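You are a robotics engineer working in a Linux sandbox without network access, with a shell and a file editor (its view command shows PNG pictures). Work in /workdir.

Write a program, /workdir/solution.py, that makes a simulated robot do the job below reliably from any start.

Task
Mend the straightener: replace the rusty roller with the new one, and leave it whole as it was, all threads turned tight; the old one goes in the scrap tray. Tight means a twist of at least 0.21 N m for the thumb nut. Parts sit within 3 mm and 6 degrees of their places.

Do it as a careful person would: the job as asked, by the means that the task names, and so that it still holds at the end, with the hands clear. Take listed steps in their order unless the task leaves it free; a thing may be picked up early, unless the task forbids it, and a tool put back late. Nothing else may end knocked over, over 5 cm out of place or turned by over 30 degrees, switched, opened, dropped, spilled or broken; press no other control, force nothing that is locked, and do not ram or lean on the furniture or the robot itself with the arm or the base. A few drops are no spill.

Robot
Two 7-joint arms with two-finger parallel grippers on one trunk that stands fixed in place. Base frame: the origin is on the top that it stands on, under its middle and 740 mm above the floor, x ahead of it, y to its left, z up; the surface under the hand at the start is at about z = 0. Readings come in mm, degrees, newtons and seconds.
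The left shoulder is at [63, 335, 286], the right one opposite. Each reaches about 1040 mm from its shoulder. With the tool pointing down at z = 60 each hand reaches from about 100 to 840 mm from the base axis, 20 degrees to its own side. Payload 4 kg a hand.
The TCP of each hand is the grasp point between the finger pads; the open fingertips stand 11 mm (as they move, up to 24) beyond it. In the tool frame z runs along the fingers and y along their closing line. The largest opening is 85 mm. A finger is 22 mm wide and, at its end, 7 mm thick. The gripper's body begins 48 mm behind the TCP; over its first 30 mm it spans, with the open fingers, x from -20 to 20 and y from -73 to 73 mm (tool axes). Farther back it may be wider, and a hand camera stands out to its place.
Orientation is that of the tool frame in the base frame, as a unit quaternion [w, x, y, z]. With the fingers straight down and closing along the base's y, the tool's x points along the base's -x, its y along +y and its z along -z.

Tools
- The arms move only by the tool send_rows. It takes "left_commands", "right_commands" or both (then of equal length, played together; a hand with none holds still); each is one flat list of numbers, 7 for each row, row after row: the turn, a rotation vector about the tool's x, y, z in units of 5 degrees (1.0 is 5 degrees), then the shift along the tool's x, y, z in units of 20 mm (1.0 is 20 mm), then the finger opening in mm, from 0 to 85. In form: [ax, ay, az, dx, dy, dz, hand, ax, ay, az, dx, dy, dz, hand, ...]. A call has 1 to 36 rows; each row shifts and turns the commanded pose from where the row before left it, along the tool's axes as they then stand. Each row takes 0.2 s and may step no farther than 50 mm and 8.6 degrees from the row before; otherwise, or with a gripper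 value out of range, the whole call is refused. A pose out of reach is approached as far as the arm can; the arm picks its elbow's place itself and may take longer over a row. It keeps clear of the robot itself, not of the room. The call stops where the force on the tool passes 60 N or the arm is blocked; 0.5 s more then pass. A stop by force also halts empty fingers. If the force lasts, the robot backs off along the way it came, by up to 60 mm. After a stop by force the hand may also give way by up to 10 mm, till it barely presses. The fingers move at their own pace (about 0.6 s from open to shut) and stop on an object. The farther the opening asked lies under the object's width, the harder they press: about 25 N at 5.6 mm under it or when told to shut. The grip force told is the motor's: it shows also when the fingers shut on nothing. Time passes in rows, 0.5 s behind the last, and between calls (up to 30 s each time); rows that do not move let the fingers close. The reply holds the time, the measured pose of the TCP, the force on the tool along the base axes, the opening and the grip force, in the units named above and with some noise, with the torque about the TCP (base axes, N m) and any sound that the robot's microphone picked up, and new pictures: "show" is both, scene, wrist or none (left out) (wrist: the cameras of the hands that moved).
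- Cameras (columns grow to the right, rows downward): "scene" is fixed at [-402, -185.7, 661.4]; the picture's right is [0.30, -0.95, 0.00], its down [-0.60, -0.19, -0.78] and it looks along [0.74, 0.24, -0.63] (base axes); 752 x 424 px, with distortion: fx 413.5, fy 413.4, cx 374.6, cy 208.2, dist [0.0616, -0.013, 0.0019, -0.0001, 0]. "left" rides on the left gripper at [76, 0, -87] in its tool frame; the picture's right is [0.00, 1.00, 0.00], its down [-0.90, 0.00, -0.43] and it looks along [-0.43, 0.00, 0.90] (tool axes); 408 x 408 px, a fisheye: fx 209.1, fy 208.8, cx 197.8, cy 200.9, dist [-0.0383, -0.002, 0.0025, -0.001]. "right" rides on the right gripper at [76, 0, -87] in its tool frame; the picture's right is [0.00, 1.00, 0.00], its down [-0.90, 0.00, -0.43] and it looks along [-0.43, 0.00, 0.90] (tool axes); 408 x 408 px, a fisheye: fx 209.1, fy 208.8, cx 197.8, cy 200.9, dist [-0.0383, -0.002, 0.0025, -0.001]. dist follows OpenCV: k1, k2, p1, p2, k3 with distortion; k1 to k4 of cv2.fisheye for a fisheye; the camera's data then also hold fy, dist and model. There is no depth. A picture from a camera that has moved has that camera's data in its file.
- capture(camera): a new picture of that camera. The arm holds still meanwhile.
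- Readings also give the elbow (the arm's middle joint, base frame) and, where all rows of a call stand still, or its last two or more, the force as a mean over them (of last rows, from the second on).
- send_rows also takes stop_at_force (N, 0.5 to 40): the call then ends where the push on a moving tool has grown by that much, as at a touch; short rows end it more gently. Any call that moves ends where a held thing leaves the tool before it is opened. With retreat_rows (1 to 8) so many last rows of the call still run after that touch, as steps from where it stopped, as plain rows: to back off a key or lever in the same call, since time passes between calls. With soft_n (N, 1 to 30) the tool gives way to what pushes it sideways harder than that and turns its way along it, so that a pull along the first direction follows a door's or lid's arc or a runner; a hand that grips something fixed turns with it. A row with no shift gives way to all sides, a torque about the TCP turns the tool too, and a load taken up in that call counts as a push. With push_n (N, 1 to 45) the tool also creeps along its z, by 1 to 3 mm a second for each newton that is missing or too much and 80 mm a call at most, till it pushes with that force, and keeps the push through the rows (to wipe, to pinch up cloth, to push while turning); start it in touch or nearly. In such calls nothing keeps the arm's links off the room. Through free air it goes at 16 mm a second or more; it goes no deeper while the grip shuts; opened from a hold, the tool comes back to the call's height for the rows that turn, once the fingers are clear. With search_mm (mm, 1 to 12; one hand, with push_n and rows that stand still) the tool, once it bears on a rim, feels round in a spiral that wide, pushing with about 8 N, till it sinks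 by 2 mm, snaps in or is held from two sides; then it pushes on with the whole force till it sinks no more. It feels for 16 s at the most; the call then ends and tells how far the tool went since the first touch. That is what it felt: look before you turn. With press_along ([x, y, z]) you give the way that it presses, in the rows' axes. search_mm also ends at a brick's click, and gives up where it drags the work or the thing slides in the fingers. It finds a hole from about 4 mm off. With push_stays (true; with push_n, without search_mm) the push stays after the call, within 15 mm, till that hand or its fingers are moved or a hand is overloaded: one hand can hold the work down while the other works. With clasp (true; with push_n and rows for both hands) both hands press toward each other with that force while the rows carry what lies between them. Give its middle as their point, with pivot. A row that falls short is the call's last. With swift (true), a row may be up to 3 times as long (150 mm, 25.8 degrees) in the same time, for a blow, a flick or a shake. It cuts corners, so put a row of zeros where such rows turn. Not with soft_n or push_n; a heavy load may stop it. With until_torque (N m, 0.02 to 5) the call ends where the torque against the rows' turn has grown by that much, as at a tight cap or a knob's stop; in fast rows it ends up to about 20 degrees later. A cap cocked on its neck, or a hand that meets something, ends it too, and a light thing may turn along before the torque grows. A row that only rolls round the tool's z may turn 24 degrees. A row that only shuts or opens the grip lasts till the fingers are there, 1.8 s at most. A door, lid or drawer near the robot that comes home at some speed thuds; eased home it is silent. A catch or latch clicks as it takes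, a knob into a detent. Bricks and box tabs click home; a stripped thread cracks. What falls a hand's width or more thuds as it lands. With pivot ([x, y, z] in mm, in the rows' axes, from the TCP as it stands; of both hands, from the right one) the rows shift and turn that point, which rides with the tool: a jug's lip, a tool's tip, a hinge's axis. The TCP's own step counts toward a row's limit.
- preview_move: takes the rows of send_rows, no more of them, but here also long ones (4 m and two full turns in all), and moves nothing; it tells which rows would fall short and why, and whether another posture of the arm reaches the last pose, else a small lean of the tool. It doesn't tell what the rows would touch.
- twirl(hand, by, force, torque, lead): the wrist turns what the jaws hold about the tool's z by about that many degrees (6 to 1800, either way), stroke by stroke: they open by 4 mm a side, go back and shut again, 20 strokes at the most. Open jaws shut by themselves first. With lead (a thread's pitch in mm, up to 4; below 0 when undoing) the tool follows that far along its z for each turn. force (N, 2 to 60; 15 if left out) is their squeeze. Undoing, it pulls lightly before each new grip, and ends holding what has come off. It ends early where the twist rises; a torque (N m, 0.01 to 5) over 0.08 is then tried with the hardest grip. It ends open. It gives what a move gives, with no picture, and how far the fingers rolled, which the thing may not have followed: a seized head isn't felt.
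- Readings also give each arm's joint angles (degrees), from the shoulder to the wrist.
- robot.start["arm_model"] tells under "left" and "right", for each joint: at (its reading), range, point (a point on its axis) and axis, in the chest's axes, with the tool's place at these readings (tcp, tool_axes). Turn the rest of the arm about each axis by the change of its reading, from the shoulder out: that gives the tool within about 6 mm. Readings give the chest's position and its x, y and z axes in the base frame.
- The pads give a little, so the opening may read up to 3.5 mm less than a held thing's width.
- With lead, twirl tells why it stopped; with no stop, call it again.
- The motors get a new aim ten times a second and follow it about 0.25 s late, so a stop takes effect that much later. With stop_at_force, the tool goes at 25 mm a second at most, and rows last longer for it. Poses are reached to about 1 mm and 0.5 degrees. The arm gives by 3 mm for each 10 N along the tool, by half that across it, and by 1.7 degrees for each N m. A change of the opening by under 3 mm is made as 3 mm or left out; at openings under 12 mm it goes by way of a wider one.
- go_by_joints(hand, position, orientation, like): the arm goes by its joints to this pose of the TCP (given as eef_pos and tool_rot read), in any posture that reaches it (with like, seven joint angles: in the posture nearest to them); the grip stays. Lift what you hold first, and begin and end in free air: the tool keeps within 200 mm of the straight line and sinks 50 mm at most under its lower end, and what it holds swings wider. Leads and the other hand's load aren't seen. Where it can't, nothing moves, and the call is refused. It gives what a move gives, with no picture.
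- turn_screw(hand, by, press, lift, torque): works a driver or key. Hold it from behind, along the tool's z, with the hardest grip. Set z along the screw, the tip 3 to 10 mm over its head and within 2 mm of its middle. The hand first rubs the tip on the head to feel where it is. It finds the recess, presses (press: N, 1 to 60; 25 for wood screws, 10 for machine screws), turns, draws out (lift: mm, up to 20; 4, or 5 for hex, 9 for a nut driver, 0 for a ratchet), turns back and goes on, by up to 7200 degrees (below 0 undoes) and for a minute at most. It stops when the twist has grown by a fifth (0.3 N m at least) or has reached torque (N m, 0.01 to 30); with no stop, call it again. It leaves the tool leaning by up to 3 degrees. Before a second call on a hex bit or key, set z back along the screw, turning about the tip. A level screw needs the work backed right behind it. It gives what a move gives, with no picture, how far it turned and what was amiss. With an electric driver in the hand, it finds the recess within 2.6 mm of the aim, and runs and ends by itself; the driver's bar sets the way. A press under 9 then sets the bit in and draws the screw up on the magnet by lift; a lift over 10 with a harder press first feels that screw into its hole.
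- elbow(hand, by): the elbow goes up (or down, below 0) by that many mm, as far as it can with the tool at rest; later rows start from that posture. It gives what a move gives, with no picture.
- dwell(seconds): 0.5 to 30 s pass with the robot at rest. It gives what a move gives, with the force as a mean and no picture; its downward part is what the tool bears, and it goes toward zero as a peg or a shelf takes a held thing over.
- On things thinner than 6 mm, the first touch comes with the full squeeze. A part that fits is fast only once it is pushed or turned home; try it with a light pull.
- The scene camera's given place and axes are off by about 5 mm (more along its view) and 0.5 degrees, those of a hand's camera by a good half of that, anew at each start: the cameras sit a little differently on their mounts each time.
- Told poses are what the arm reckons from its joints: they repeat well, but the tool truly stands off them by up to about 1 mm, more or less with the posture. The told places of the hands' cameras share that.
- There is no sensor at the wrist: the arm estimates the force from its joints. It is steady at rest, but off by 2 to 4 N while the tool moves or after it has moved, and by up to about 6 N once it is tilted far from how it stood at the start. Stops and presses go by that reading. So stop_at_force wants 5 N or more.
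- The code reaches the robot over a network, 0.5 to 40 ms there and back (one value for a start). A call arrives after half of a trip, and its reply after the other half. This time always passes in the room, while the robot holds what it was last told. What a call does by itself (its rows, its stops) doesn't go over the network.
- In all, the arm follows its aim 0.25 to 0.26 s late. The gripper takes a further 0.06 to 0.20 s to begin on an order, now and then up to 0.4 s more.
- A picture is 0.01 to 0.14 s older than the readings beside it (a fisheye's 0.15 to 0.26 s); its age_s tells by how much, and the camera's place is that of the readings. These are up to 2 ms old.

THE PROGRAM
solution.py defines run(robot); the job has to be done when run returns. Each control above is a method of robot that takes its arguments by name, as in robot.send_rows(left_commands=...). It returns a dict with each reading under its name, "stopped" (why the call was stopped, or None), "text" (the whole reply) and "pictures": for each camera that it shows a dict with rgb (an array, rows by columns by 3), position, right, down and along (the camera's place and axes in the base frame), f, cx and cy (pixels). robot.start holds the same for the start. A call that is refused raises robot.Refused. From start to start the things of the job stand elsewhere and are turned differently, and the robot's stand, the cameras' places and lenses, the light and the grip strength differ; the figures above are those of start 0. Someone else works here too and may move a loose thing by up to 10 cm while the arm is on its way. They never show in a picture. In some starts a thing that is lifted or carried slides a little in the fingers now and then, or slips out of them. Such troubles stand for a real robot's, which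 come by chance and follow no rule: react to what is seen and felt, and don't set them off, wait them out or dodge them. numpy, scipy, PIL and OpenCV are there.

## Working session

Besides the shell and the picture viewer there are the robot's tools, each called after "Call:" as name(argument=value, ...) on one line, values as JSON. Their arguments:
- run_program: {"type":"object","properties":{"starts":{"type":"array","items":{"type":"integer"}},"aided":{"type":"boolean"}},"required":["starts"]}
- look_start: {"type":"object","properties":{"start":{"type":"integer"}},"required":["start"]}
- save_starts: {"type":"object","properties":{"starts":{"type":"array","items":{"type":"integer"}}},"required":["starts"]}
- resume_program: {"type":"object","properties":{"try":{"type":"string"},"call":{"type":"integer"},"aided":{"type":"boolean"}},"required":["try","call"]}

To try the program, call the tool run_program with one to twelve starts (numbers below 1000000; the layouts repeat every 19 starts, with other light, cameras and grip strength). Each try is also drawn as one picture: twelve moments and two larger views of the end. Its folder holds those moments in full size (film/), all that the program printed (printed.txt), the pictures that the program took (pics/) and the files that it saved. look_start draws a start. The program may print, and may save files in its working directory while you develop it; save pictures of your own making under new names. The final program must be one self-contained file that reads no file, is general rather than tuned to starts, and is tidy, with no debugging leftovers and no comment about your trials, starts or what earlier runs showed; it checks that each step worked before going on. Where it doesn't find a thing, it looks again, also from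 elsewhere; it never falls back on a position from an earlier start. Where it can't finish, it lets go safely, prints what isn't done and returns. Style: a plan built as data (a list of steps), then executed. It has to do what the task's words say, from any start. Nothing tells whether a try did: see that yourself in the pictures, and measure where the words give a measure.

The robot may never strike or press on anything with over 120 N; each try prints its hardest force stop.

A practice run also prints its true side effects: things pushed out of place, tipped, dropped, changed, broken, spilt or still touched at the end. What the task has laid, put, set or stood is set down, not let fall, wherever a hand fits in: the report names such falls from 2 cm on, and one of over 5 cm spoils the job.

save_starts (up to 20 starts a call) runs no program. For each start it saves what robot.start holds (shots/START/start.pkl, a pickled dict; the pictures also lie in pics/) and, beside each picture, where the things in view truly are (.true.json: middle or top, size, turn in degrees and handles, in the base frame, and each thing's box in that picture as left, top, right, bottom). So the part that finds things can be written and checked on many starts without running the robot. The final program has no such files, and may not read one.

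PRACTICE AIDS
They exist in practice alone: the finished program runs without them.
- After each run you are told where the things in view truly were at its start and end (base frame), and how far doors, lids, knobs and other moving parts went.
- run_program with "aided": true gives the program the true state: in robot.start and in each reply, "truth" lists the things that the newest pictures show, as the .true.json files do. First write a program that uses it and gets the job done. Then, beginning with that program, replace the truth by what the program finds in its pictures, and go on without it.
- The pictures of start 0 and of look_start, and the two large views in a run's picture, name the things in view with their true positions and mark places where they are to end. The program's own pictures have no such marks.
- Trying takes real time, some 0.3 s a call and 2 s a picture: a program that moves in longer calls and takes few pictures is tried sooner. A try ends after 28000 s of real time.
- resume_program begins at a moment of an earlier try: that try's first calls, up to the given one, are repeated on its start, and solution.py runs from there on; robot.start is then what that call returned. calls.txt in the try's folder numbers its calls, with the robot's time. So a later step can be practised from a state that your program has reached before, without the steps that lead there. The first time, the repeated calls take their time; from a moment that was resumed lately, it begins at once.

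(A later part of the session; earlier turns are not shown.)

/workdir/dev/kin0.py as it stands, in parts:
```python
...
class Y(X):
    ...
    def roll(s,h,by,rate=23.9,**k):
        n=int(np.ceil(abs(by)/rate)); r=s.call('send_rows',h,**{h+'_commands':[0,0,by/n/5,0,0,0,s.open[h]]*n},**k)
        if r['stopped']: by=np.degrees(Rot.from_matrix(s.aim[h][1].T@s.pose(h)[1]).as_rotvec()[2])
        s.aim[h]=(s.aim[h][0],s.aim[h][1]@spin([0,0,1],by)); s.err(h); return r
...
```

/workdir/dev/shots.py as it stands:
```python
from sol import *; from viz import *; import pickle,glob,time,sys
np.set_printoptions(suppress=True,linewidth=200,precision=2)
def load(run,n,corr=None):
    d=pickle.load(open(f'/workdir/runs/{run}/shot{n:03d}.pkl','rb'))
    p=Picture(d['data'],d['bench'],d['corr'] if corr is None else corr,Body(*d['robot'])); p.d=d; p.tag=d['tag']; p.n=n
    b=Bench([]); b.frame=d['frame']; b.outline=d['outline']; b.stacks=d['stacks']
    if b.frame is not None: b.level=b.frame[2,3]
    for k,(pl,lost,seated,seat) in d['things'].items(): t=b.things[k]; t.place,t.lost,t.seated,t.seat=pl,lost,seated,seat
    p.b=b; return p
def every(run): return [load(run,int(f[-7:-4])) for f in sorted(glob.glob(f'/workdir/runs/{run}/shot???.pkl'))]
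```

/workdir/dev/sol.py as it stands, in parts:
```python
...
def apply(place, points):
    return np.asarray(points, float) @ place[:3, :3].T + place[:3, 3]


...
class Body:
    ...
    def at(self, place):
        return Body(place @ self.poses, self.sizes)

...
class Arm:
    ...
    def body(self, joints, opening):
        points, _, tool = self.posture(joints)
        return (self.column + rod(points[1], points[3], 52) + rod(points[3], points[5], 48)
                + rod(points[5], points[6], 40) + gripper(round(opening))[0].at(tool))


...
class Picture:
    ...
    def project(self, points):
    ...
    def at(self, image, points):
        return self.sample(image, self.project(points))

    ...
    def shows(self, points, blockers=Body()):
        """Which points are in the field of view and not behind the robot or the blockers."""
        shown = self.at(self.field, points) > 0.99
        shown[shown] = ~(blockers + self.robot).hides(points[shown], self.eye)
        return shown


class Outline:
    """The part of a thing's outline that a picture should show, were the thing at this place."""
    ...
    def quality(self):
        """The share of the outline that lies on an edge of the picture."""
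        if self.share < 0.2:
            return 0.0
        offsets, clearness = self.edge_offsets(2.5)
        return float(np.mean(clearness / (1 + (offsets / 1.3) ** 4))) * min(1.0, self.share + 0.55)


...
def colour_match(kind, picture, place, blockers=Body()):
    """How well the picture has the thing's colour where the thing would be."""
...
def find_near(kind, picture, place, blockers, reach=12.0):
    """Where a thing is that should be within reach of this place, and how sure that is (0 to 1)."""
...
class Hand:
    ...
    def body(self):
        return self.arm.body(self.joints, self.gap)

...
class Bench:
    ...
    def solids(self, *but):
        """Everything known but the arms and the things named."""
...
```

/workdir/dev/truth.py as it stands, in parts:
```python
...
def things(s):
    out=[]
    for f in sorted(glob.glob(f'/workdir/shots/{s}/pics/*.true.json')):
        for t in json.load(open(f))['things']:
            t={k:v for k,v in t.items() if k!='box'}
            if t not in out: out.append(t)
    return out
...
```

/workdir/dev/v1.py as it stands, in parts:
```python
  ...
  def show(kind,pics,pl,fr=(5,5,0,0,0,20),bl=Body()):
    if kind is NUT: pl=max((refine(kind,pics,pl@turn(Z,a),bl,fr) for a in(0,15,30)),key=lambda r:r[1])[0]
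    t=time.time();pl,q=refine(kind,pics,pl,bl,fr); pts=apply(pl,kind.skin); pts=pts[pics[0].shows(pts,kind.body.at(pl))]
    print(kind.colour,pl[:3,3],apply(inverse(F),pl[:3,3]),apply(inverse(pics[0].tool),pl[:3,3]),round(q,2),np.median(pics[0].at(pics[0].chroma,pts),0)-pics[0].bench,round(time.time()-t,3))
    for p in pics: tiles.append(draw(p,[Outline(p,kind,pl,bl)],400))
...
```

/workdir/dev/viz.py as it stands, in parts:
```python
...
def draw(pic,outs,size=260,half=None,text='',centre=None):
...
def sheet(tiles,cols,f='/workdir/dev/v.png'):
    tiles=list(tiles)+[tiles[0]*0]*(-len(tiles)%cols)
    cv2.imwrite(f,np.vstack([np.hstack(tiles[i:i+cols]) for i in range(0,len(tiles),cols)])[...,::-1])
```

```bash
cd /workdir/dev; cut -c1-190 ../runs/013_start13/printed.txt | sed -n '28,85p'; cat > show.py <<'E'
from shots import *
# show.py run n:thing ...   (thing may be empty for whole picture)
tiles=[]; size=380; cols=5
for a in sys.argv[1:]:
    if a.startswith('size='): size=int(a[5:]); cols=1900//size; continue
    if '_start' in a: run=a; continue
    n,_,name=a.partition(':'); p=load(run,int(n)); b=p.b
    if not name:
        outs=[Outline(p,t.kind,t.place,b.solids(t)) for t in b.things.values() if not t.lost]
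        if b.outline is not None:
            class O: pixels=p.project(np.vstack([np.linspace([*a,0],[*c,0],30) for a,c in zip(b.outline,np.roll(b.outline,1,0))]))
            outs.append(O)
        h,w=p.rgb.shape[:2]; tiles.append(draw(p,outs,size,half=w/2,centre=np.array([w/2,h/2]),text=f'{run} {n} {p.tag[:30]}')); continue
    t=[t for k,t in b.things.items() if k.replace(' ','').startswith(name)][0]
    x,q=find_near(t.kind,p,t.place,b.solids(t)); o=Outline(p,t.kind,x,b.solids(t))
    pts=apply(x,t.kind.skin); pts=pts[p.shows(pts,b.solids(t)+t.kind.body.at(x))]
    tiles.append(draw(p,[o],size,text='%s %s %s\n%.2f q%.2f c%.2f s%.2f %s'%(run,n,p.tag[:25],q,o.quality(),colour_match(t.kind,p,x,b.solids(t)),o.share,np.median(p.at(p.chroma,pts),0)-p.bench if len(pts) else '')))
sheet(tiles,min(cols,len(tiles)))
E
python3 show.py size=470 013_start7 0 1 2 013_start13 14:firstw 12:firstn 13:firstn
```

```text
  #29 49.4 l go go<travel [168.0, -146.8, 145.7] [-2.0, -1.5, -0.6] 0.16 0.0 [77, 34, 0, 92, 0, 55, -85] 
  #30 53.4 l se feel<measure [168.2, -146.8, 111.0] [-1.7, -1.4, 1.5] 0.1 0.0 [77, 36, 0, 94, 0, 50, -85] {'stopped': "stopped in row 18 (left hand): touch"}
    short -2.40
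  #31 54.1 l se move<measure [168.4, -146.9, 141.3] [-1.1, -1.0, -1.2] 0.13 0.0 [77, 34, 0, 92, 0, 54, -85] 
STEP find the tray and the new roller
    large red [326.52 161.52  -6.4 ] -66.1 sure 0.83
    found tray [326.52 161.52  -6.4 ] err [-1.48 -4.48  0.6 ] tilt 0
    found new roller [ 249.09 -214.77   -6.4 ] err [ 3.09 -0.77  0.6 ] tilt 0
STEP unscrew the first nut
  #32 59.8 l se set_opening<unscrew [168.5, -146.7, 140.7] [-1.3, -0.9, -1.2] 0.15 46.4 [77, 34, 0, 92, 0, 54, -85] 
  #33 64.8 l go go<travel [165.7, -29.7, 138.2] [-1.0, -0.8, -1.3] 0.22 46.4 [72, 22, -2, 114, 1, 43, -1] 
  #34 66.6 l se unscrew<run [165.5, -30.2, 137.7] [-2.0, -0.3, -2.1] 0.24 46.4 [121, 38, 72, 116, -43, 59, -55] 
  shot 10 left unscrew<run<run<<module>
  #37 70.6 l se unscrew<run [166.2, -30.4, 138.3] [-0.6, -0.4, -1.2] 0.19 46.4 [26, 49, -78, 113, 54, 66, 46] 
  shot 11 left unscrew<run<run<<module>
    nut [-0.34  0.15  0.17]
  #40 72.9 l se move<grasp [165.8, -30.1, 138.2] [-0.7, -0.6, -1.0] 0.19 46.4 [26, 49, -78, 113, 54, 66, 46] 
  #41 75.6 l se feel<grasp [165.6, -29.7, 98.1] [-2.0, -1.2, -0.6] 0.33 46.4 [29, 52, -73, 116, 59, 62, 43] 
  #42 76.7 l se set_opening<grasp [165.6, -29.7, 99.2] [-0.8, 0.0, 2.9] 0.42 32.8 [29, 52, -73, 116, 58, 62, 43] 
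  #43 79.8 l se unscrew<run [166.1, -29.5, 99.6] [1.9, -1.0, -8.0] 0.2 32.8 [119, 43, 69, 118, -50, 55, -49] 
  #44 84.0 l se grip_anew<unscrew [165.7, -29.8, 99.4] [-0.7, -1.0, -0.9] 0.26 32.8 [28, 54, -76, 115, 60, 64, 42] 
  #45 87.0 l se unscrew<run [166.1, -29.4, 100.0] [1.3, -0.9, -13.4] 0.14 32.8 [119, 42, 69, 119, -50, 55, -49] 
  #46 91.4 l se grip_anew<unscrew [165.9, -29.7, 99.9] [-2.2, -1.5, -0.9] 0.34 31.9 [28, 53, -76, 116, 60, 64, 42] 
  #47 94.4 l se unscrew<run [166.0, -29.5, 100.7] [1.8, 0.6, -13.9] 0.2 31.9 [118, 42, 69, 118, -50, 56, -50] 
  #48 99.5 l se grip_anew<unscrew [166.4, -29.7, 101.0] [1.7, 0.7, -0.2] 0.28 32.3 [28, 54, -76, 116, 60, 64, 41] 
  #49 102.6 l se unscrew<run [165.4, -29.8, 101.7] [2.7, -1.0, -12.4] 0.24 32.3 [119, 42, 69, 118, -49, 55, -50] 
  #50 107.0 l se grip_anew<unscrew [166.3, -29.6, 101.2] [0.6, 1.0, 0.1] 0.09 32.8 [28, 54, -76, 115, 60, 65, 42] 
  #51 110.0 l se unscrew<run [165.4, -29.8, 101.9] [2.1, 0.0, -15.9] 0.33 32.8 [118, 42, 68, 119, -49, 55, -50] 
  #52 114.4 l se grip_anew<unscrew [165.9, -29.9, 102.1] [-0.5, -0.6, -0.6] 0.18 31.9 [28, 54, -76, 115, 60, 65, 41] 
  #53 117.5 l se unscrew<run [165.8, -29.5, 102.8] [1.6, -1.1, -13.7] 0.23 31.9 [118, 42, 68, 118, -49, 55, -50] 
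  #54 122.1 l se grip_anew<unscrew [166.1, -29.6, 103.0] [0.7, 0.0, -0.2] 0.33 32.3 [28, 54, -77, 115, 60, 66, 41] 
  #55 125.1 l se unscrew<run [165.5, -29.5, 103.7] [3.4, 0.4, -12.7] 0.22 32.3 [118, 41, 68, 118, -48, 55, -50] 
  #56 129.7 l se grip_anew<unscrew [165.8, -29.7, 103.4] [-0.8, -0.9, -0.8] 0.18 32.8 [28, 54, -77, 115, 60, 66, 42] 
  #57 132.8 l se unscrew<run [165.5, -29.5, 104.1] [4.4, -0.6, -14.2] 0.1 32.8 [118, 41, 68, 118, -48, 54, -51] 
  #58 137.0 l se grip_anew<unscrew [165.5, -29.6, 104.1] [-1.8, -0.3, -0.2] 0.25 32.3 [28, 54, -78, 115, 60, 66, 42] 
  #59 140.0 l se unscrew<run [165.9, -29.5, 104.6] [1.6, -0.9, -12.3] 0.28 32.3 [118, 41, 67, 118, -48, 54, -51] 
  #60 145.0 l se grip_anew<unscrew [165.3, -29.8, 105.6] [-1.3, 1.7, 5.9] 0.2 32.3 [28, 54, -78, 115, 60, 66, 41] 
  #61 148.0 l se unscrew<run [164.8, -29.9, 109.9] [-0.7, -0.8, -0.4] 0.24 32.3 [118, 40, 68, 118, -47, 55, -52] 
  #62 150.3 l se lift<unscrew [166.0, -29.5, 148.9] [-0.9, -0.3, -1.9] 0.16 32.3 [122, 36, 72, 115, -41, 59, -56] 
  #63 155.9 l go go<travel [255.6, 40.2, 66.8] [-2.0, -1.3, 0.2] 0.21 32.3 [55, 29, -1, 123, 2, 28, 36] 
  shot 12 left measure_grip<hover<set_down<unscrew
    near black moved [0.35 0.1  0.  ] sure 0.66
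  #66 160.4 l se feel<set_down [255.7, 39.8, 25.4] [-1.4, -0.7, 0.1] 0.21 32.3 [55, 35, -1, 125, 2, 20, 36] {'stopped': "stopped in row 15 (left hand): touch"}
    short -1.13
  #67 161.9 l se release<set_down [255.3, 40.5, 65.4] [-1.3, -1.2, -0.3] 0.06 45.6 [55, 29, -2, 124, 2, 27, 36] 
  shot 13 left release<set_down<unscrew<run
    near black moved [-0.42 -1.13  0.  ] sure 0.90
    sight first nut True [255.58  38.87  -6.4 ] err [ 0.58 -2.13  0.6 ] tilt 0
STEP take off the first washer
  #70 164.6 l se set_opening<take [255.3, 40.4, 65.1] [-1.3, -1.2, -0.3] 0.08 37.6 [55, 29, -2, 124, 2, 27, 36] 
  #71 165.7 l se move<go [255.2, 40.6, 123.9] [-1.2, -0.8, -0.8] 0.18 37.6 [54, 21, -3, 120, 2, 38, 36] 
  #72 168.3 l go go<travel [166.0, -29.7, 123.4] [-1.1, 0.1, 0.5] 0.18 37.6 [73, 24, 0, 115, 0, 41, -3] 
  #73 169.0 l se move<go [165.8, -30.3, 115.8] [-0.7, -1.9, 1.0] 0.25 37.6 [73, 25, -1, 116, 0, 40, -3] 
  shot 14 left approach<take<take_off<run
    near black moved [ 0.15 -0.25  0.  ] sure 0.45
    sight first washer False [165.87 -29.88  61.1 ] err [-0.13 -0.88  0.1 ] tilt 0
Traceback (most recent call last):
  File "solution.py", line 1621, in run
```

View /workdir/dev/v.png

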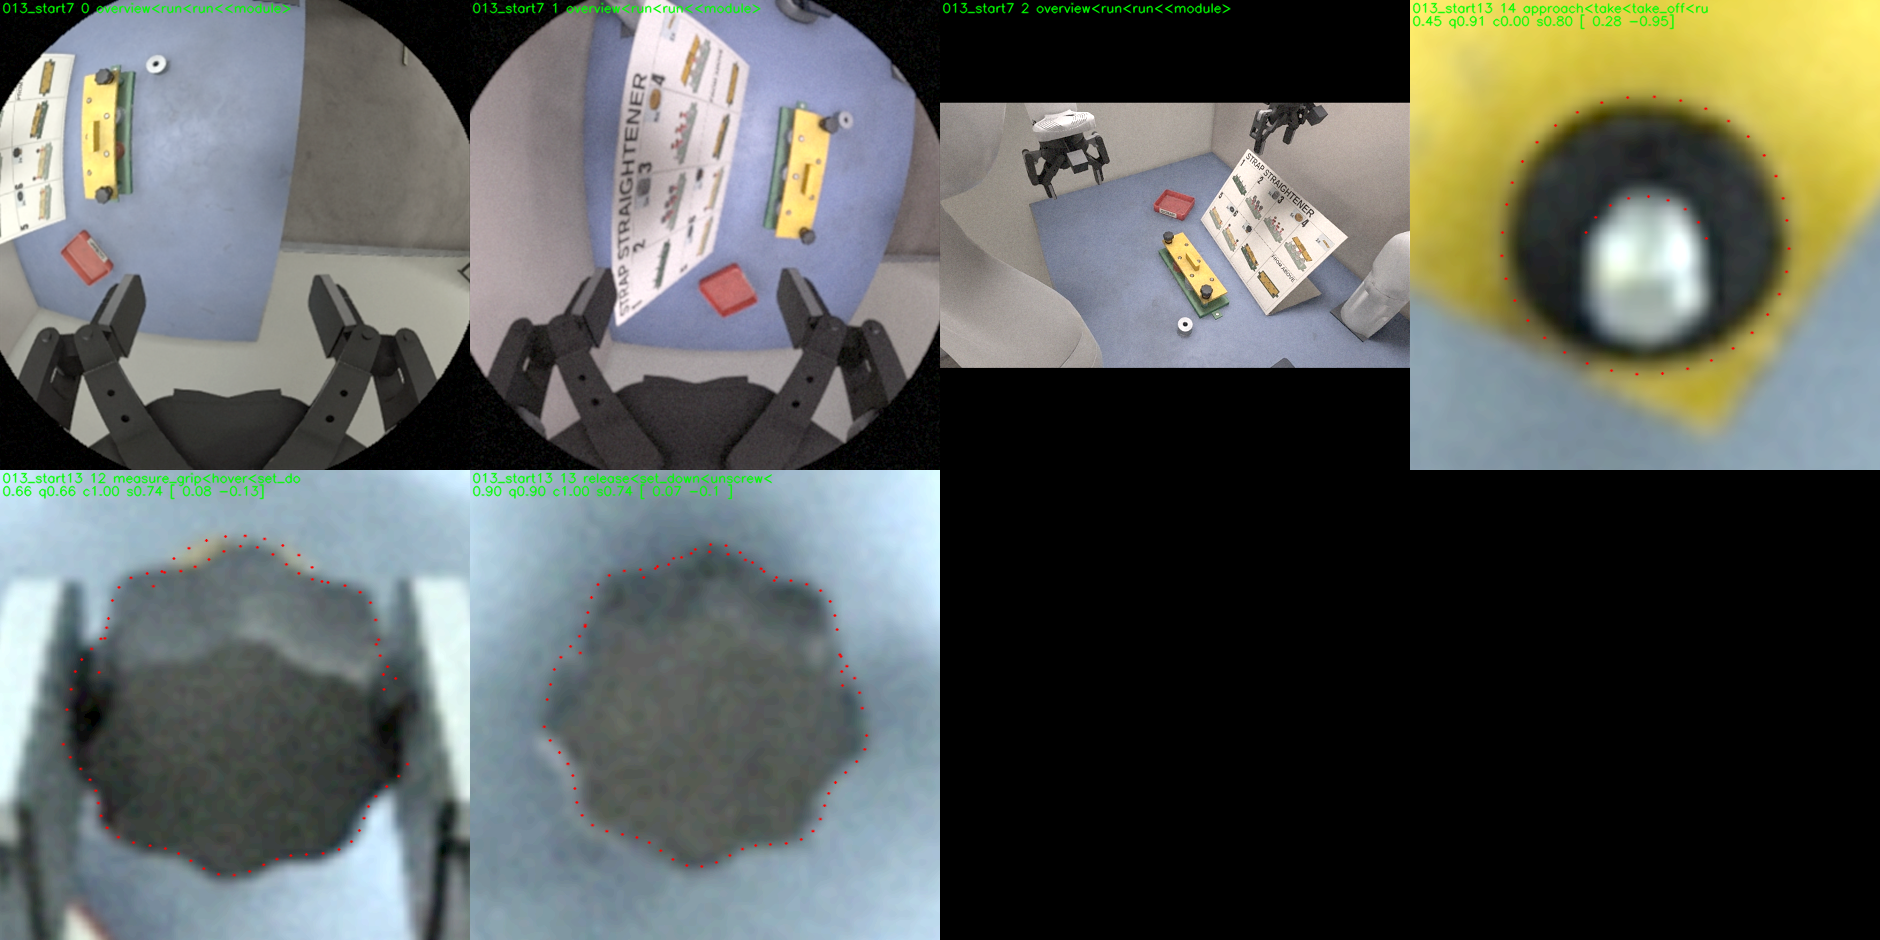

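```bash
cd /workdir/dev && wc -l src/*.py && cat build.sh && cat src/10_geometry.py src/20_things.py
```

```text
  178 src/10_geometry.py
  143 src/20_things.py
   83 src/25_arm.py
  213 src/30_vision.py
  125 src/40_finding.py
   91 src/50_hand.py
  195 src/60_bench.py
  513 src/70_job.py
 1541 total
#!/bin/sh
# build.sh out [extra]
cd /workdir/dev; python3 - "$@" <<'P'
import sys,glob
open(sys.argv[1],'w').write('\n\n'.join(open(f).read() for f in sorted(glob.glob('src/*.py'))+sys.argv[2:]))
P
"""Mend the strap straightener: swap its rusty roller for the new one.

The job is the list PLAN at the end of this file. Things are found by fitting
their outlines to the pictures, moves are tried first against a model of the
bench, and each step is checked by sight or touch before the next begins.
Lengths are in mm, angles in degrees, and a pose is a 4 x 4 matrix.
"""
import itertools
from dataclasses import dataclass
from functools import cached_property, lru_cache

import cv2
import numpy as np
from scipy.spatial.transform import Rotation


class Trouble(Exception):
    """Something did not work out; another attempt may."""


class Slipped(Trouble):
    """The part has left the fingers."""


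# ---------------------------------------------------------------- geometry

X, Y, Z = np.eye(3)
norm = np.linalg.norm


def wrap(degrees):
    return (degrees + 180.0) % 360.0 - 180.0


def unit(vectors):
    return vectors / (norm(vectors, axis=-1, keepdims=True) + 1e-12)


def pose(position=(0, 0, 0), rotation=np.eye(3)):
    result = np.eye(4)
    result[:3, :3], result[:3, 3] = rotation, position
    return result


def shift(x=0.0, y=0.0, z=0.0):
    return pose((x, y, z))


def turn(axis, degrees):
    x, y, z = axis
    cross = np.array([[0, -z, y], [z, 0, -x], [-y, x, 0]])
    angle = np.radians(degrees)
    return pose(rotation=np.eye(3) + np.sin(angle) * cross + (1 - np.cos(angle)) * cross @ cross)


def motion(six):
    """The pose for a shift and a rotation vector."""
    return pose(six[:3], Rotation.from_rotvec(six[3:6], degrees=True).as_matrix())


def inverse(place):
    return pose(-place[:3, :3].T @ place[:3, 3], place[:3, :3].T)


def apply(place, points):
    return np.asarray(points, float) @ place[:3, :3].T + place[:3, 3]


def nudged(place, six):
    """The pose shifted along, and turned in place about, the base axes."""
    return pose(place[:3, 3] + six[:3], motion(six)[:3, :3] @ place[:3, :3])


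def rotation_between(start, end):
    """The rotation vector from one pose to the other, in the first one's axes."""
    return Rotation.from_matrix(start[:3, :3].T @ end[:3, :3]).as_rotvec(degrees=True)


def straight_line(start, end, step, step_angle):
    """Evenly spaced poses that follow start and finish with end."""
    way, rotation = end[:3, 3] - start[:3, 3], rotation_between(start, end)
    count = int(np.ceil(max(norm(way) / step, norm(rotation) / step_angle, 1)))
    return [pose(way * share) @ start @ motion([0, 0, 0, *rotation * share])
            for share in np.arange(1, count + 1) / count]


def bearing(vector):
    return np.degrees(np.arctan2(vector[1], vector[0]))


def slope(axis):
    """The angle between an axis and straight up."""
    return np.degrees(np.arccos(np.clip(axis[2], -1, 1)))


def apart(one, other):
    """The horizontal distance between two poses."""
    return norm(one[:2, 3] - other[:2, 3])


def grid(*ranges):
    return np.stack(np.meshgrid(*ranges, indexing="ij"), -1).reshape(-1, len(ranges)).astype(float)


def spread(half, step):
    return np.linspace(-half, half, int(np.ceil(2 * half / step)) + 1)


class Body:
    """A union of boxes and cylinders: poses, half sizes and corner radii."""

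    def __init__(self, poses=(), sizes=()):
        self.poses = np.reshape(poses, (-1, 4, 4)).astype(float)
        self.sizes = np.reshape(sizes, (-1, 4)).astype(float)

    def __add__(self, other):
        return Body(np.concatenate([self.poses, other.poses]), np.concatenate([self.sizes, other.sizes]))

    def at(self, place):
        return Body(place @ self.poses, self.sizes)

    def distances(self, points):
        """Signed distances, a row for each solid and a column for each point."""
        local = (points[None] - self.poses[:, None, :3, 3]) @ self.poses[:, :3, :3]
        x, y, z = np.moveaxis(np.abs(local) - self.sizes[:, None, :3], -1, 0)
        radius = self.sizes[:, 3:]

        def corner(a, b):
            return np.sqrt(np.maximum(a, 0) ** 2 + np.maximum(b, 0) ** 2) + np.minimum(np.maximum(a, b), 0)

        return corner(corner(x + radius, y + radius) - radius, z)

    def distance(self, points, limit=60.0):
        """Each point's signed distance from the body, up to a limit."""
        middle = points.mean(0, keepdims=True)
        near = self.distances(middle)[:, 0] < norm(points - middle, axis=1).max() + limit
        return Body(self.poses[near], self.sizes[near]).distances(points).min(0, initial=limit)

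    def hides(self, points, eye):
        """Which of the points the body hides from the eye."""
        rays, length = unit(eye - points), norm(eye - points, axis=1)
        along = np.full(len(points), 1.0)
        hidden = np.zeros(len(points), bool)
        live = np.arange(len(points))
        while len(live):
            room = self.distance(points[live] + rays[live] * along[live, None])
            hidden[live] = room < -0.3
            along[live] += np.maximum(room, 1.0 + 0.03 * along[live])
            live = live[~hidden[live] & (along[live] < length[live] - 25)]
        return hidden

    def skin(self, step):
        """Points on the surface, about a step apart."""
        points = []
        for place, (*half, radius) in zip(self.poses, self.sizes):
            cells = grid(*(spread(h, step) for h in half))
            cells = cells[(np.abs(cells) > np.array(half) - 1e-6).any(1)]
            if radius:
                cells[:, :2] = unit(cells[:, :2]) * np.abs(cells[:, :2]).max(1, keepdims=True)
            points.append(apply(place, cells))
        return np.vstack(points)


def box(*ranges):
    low, high = np.sort(ranges, axis=1).T
    return Body(pose((low + high) / 2), [*(high - low) / 2, 0])


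def post(radius, low, high, x=0.0, y=0.0):
    return Body(shift(x, y, (low + high) / 2), [radius, radius, (high - low) / 2, radius])


def rod(start, end, radius):
    """A cylinder round a line, which overhangs both ends by most of its radius."""
    way = np.subtract(end, start, dtype=float)
    side = unit(np.cross(way, [0.3, 0.9, 0.1]))
    place = pose(start + way / 2, np.column_stack([side, np.cross(unit(way), side), unit(way)]))
    return Body(place, [radius, radius, norm(way) / 2 + 0.8 * radius, radius])
# ---------------------------------------------------------------- the things

def circle(radius, lobe_depth=0.0):
    angles = np.linspace(0, 2 * np.pi, 64 if lobe_depth else int(2 * radius) + 10, endpoint=False)
    radii = radius - lobe_depth * np.sin(4 * angles) ** 2
    return np.column_stack([radii * np.cos(angles), radii * np.sin(angles)])


def rectangle(half_x, half_y, step):
    corners = np.array([(1, 1), (-1, 1), (-1, -1), (1, -1), (1, 1)]) * (half_x, half_y)
    return np.vstack([np.linspace(a, b, int(norm(b - a) / step), endpoint=False)
                      for a, b in zip(corners, corners[1:])])


def rim(polygon, height, facing, crease=False):
    """Edge samples round a polygon: point, tangent and the normals of the two faces.

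    An edge counts as seen where only one of its faces looks at the camera.
    A crease is seen wherever its flat face does.
    """
    points = np.column_stack([polygon, np.full(len(polygon), height)])
    following = np.roll(points, -1, 0)
    tangents = unit(following - points)
    flat, side = np.tile(facing * Z, (len(points), 1)), np.cross(tangents, Z)
    return np.stack([(points + following) / 2, tangents, flat, 0.01 * side - flat if crease else side], 1)


def prism(polygon, low, high):
    """Edge samples of a prism: both rims and the convex upright edges."""
    top = rim(polygon, high, 1)
    upright = [((*corner, z), Z, before, after)
               for corner, before, after in zip(polygon, np.roll(top[:, 3], 1, 0), top[:, 3])
               if np.cross(before, after)[2] > 1e-6 for z in np.arange(low + 2, high - 1, 3.5)]
    return np.vstack([top, rim(polygon, low, -1), np.reshape(upright, (-1, 4, 3))])


def bore(radius, height, facing=1, centre=(0, 0), crease=True):
    return rim(circle(radius)[::-1] + centre, height, facing, crease)


@dataclass(eq=False)
class Kind:
    """A sort of thing, with its origin in the middle of its foot."""
    body: Body
    edges: np.ndarray
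    colour: str
    height: float
    width: float = 0.0          # between the fingers
    hold: tuple = (0.0, 0.0)    # the heights between which the pads bear
    squeeze: float = 8.0        # how far under its width the jaws are sent
    lean: float = 45.0          # how far the fingers may lean against its axis
    lift: float = 40.0          # how far the hand stands off before and after

    @cached_property
    def skin(self):
        return self.body.skin(5.0 if self.height < 32 else 10.0)

    @property
    def opening(self):
        return round(self.width + 14 if self.width > 20 else 36)

    def grip(self, tilt):
        """The thing's pose in the tool frame when the fingers lean so far against its axis."""
        tips = self.hold[0] + 11 * abs(np.sin(np.radians(tilt)))
        middle = (tips + self.hold[1]) / 2
        beyond = (middle - tips) / np.cos(np.radians(tilt)) - finger_reach(self.width)
        return inverse(pointing_down(middle * Z, 0, tilt) @ shift(z=beyond))


def ring(radius, hole, height, colour, tips, **handling):
    deep = height > hole
    edges = np.vstack([prism(circle(radius), 0, height),
                       bore(hole, height, crease=deep), bore(hole, 0, -1, crease=deep)])
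    return Kind(post(radius, 0, height), edges, colour, height, 2 * radius, (tips, height), **handling)


# Places and heights in the straightener's frame: origin on the bench, x along it.
PINS = ((-37, -22), (37, -22), (-74, 22), (0, 22), (74, 22))
STUDS = ((-112, -22), (112, -22))
BASE_TOP, ROLLER_TOP, PLATE_SEAT, PLATE_TOP, WASHER_TOP = 20.0, 50.0, 59.5, 67.5, 72.5
PIN_TOP, STUD_TOP = 68.0, 83.0
THREAD_PITCH, THREAD_LENGTH = 1.25, 8.5
TRAY_FLOOR = 4.0

WASHER = ring(12.0, 5.3, 5.0, "black", tips=0.8, lift=30, lean=8)
COLLAR = ring(13.0, 6.3, 9.0, "yellow", tips=1.5, lift=35, lean=15)
NEW_ROLLER = ring(20.0, 6.3, 30.0, "steel", tips=9.0, lift=62)
RUSTY_ROLLER = ring(20.0, 6.3, 30.0, "rust", tips=9.0, lift=62)
NUT = Kind(post(10, 0, 14) + post(14.8, 14, 24),
           np.vstack([prism(circle(10), 0, 14), prism(circle(16.5, 2.0), 14, 24)]),
           "black", 24.0, 32.5, (9.0, 24.0))
PLATE = Kind(box((-128, 128), (-38, 38), (0, 8)) + box((-30, 30), (-7, 7), (8, 34)),
             np.vstack([prism(rectangle(128, 38, 4), 0, 8)]
                       + [bore(7.0, 8, centre=pin, crease=False) for pin in PINS]),
             "yellow", 34.0, 14.0, (12.0, 34.0), squeeze=14.0, lean=15)
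TRAY = Kind(box((-65, 65), (-55, 55), (0, 4))
            + box((-65, -59), (-55, 55), (0, 35)) + box((59, 65), (-55, 55), (0, 35))
            + box((-65, 65), (-55, -49), (0, 35)) + box((-65, 65), (49, 55), (0, 35)),
            prism(rectangle(65, 55, 5), 0, 35), "red", 35.0)

SHEET = shift(0, -96, 0) @ turn(X, 63) @ shift(0, 148, 0)
LEAFLET = Kind(box((-210, 210), (-148, 148), (-12, 0)).at(SHEET)
               + box((-210, 210), (-30, 97), (0, 110)) + box((-210, 210), (20, 70), (110, 210)),
               rim(rectangle(210, 148, 10), 0, 1, crease=True) @ SHEET[:3, :3].T
               + np.outer([1, 0, 0, 0], SHEET[:3, 3]), "paper", 265.0)

FRAME = sum([post(5.5, 0, PIN_TOP, *pin) for pin in PINS]
            + [post(9, 0, PLATE_SEAT, *stud) + post(4, 0, STUD_TOP, *stud) for stud in STUDS],
            box((-135, 135), (-48, 48), (0, BASE_TOP)) + box((-158, 158), (-12, 12), (0, 7)))
MAST = (post(55, -20, 95) + box((-120, 74), (-28, 28), (85, 118))
        + rod((0, 0, 112), (-200, 0, 800), 22) + box((-290, -130), (-90, 90), (760, 900))
        + box((5, 115), (275, 385), (-20, 3)) + box((5, 115), (-385, -275), (-20, 3)))


@dataclass(eq=False)
class Thing:
    """One thing on the bench, and what is known of it."""
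    name: str
    kind: Kind
    place: np.ndarray = None    # where it was last seen or left
    seat: np.ndarray = None     # its place in the straightener
    seated: bool = False
    lost: bool = True


def finger_reach(opening):
    """How far the fingertips stand beyond the TCP."""
    return np.sqrt(57.15 ** 2 - (opening / 2 - 5.3) ** 2) - 33.0


@lru_cache(maxsize=None)
def gripper(opening):
    """The hand in the tool frame: its body, and points on its fingers and on the rest."""
    tip, inner, span = finger_reach(opening), opening / 2, 63 + opening / 8.5
    fingers = Body()
    rest = (box((-18, 18), (-span, span), (-90, -48)) + post(39, -142, -68) + post(37, -230, -142)
            + box((35, 70), (-45, 45), (-163, -140))
            + box((-14, 14), (-14, 14), (-28, 0)).at(shift(76, 0, -87) @ turn(Y, -25.5)))
    for side in (-1, 1):
        fingers += box((-11, 11), (side * inner, side * (inner + 7.5)), (tip - 38, tip))
        fingers += box((-6, 6), (side * inner, side * (inner + 13)), (tip - 38, tip - 12))
        rest += box((-17, 17), (side * inner, side * (inner + 31)), (tip - 72, tip - 36))
    return fingers + rest, fingers.skin(6.0), rest.skin(15.0)
```

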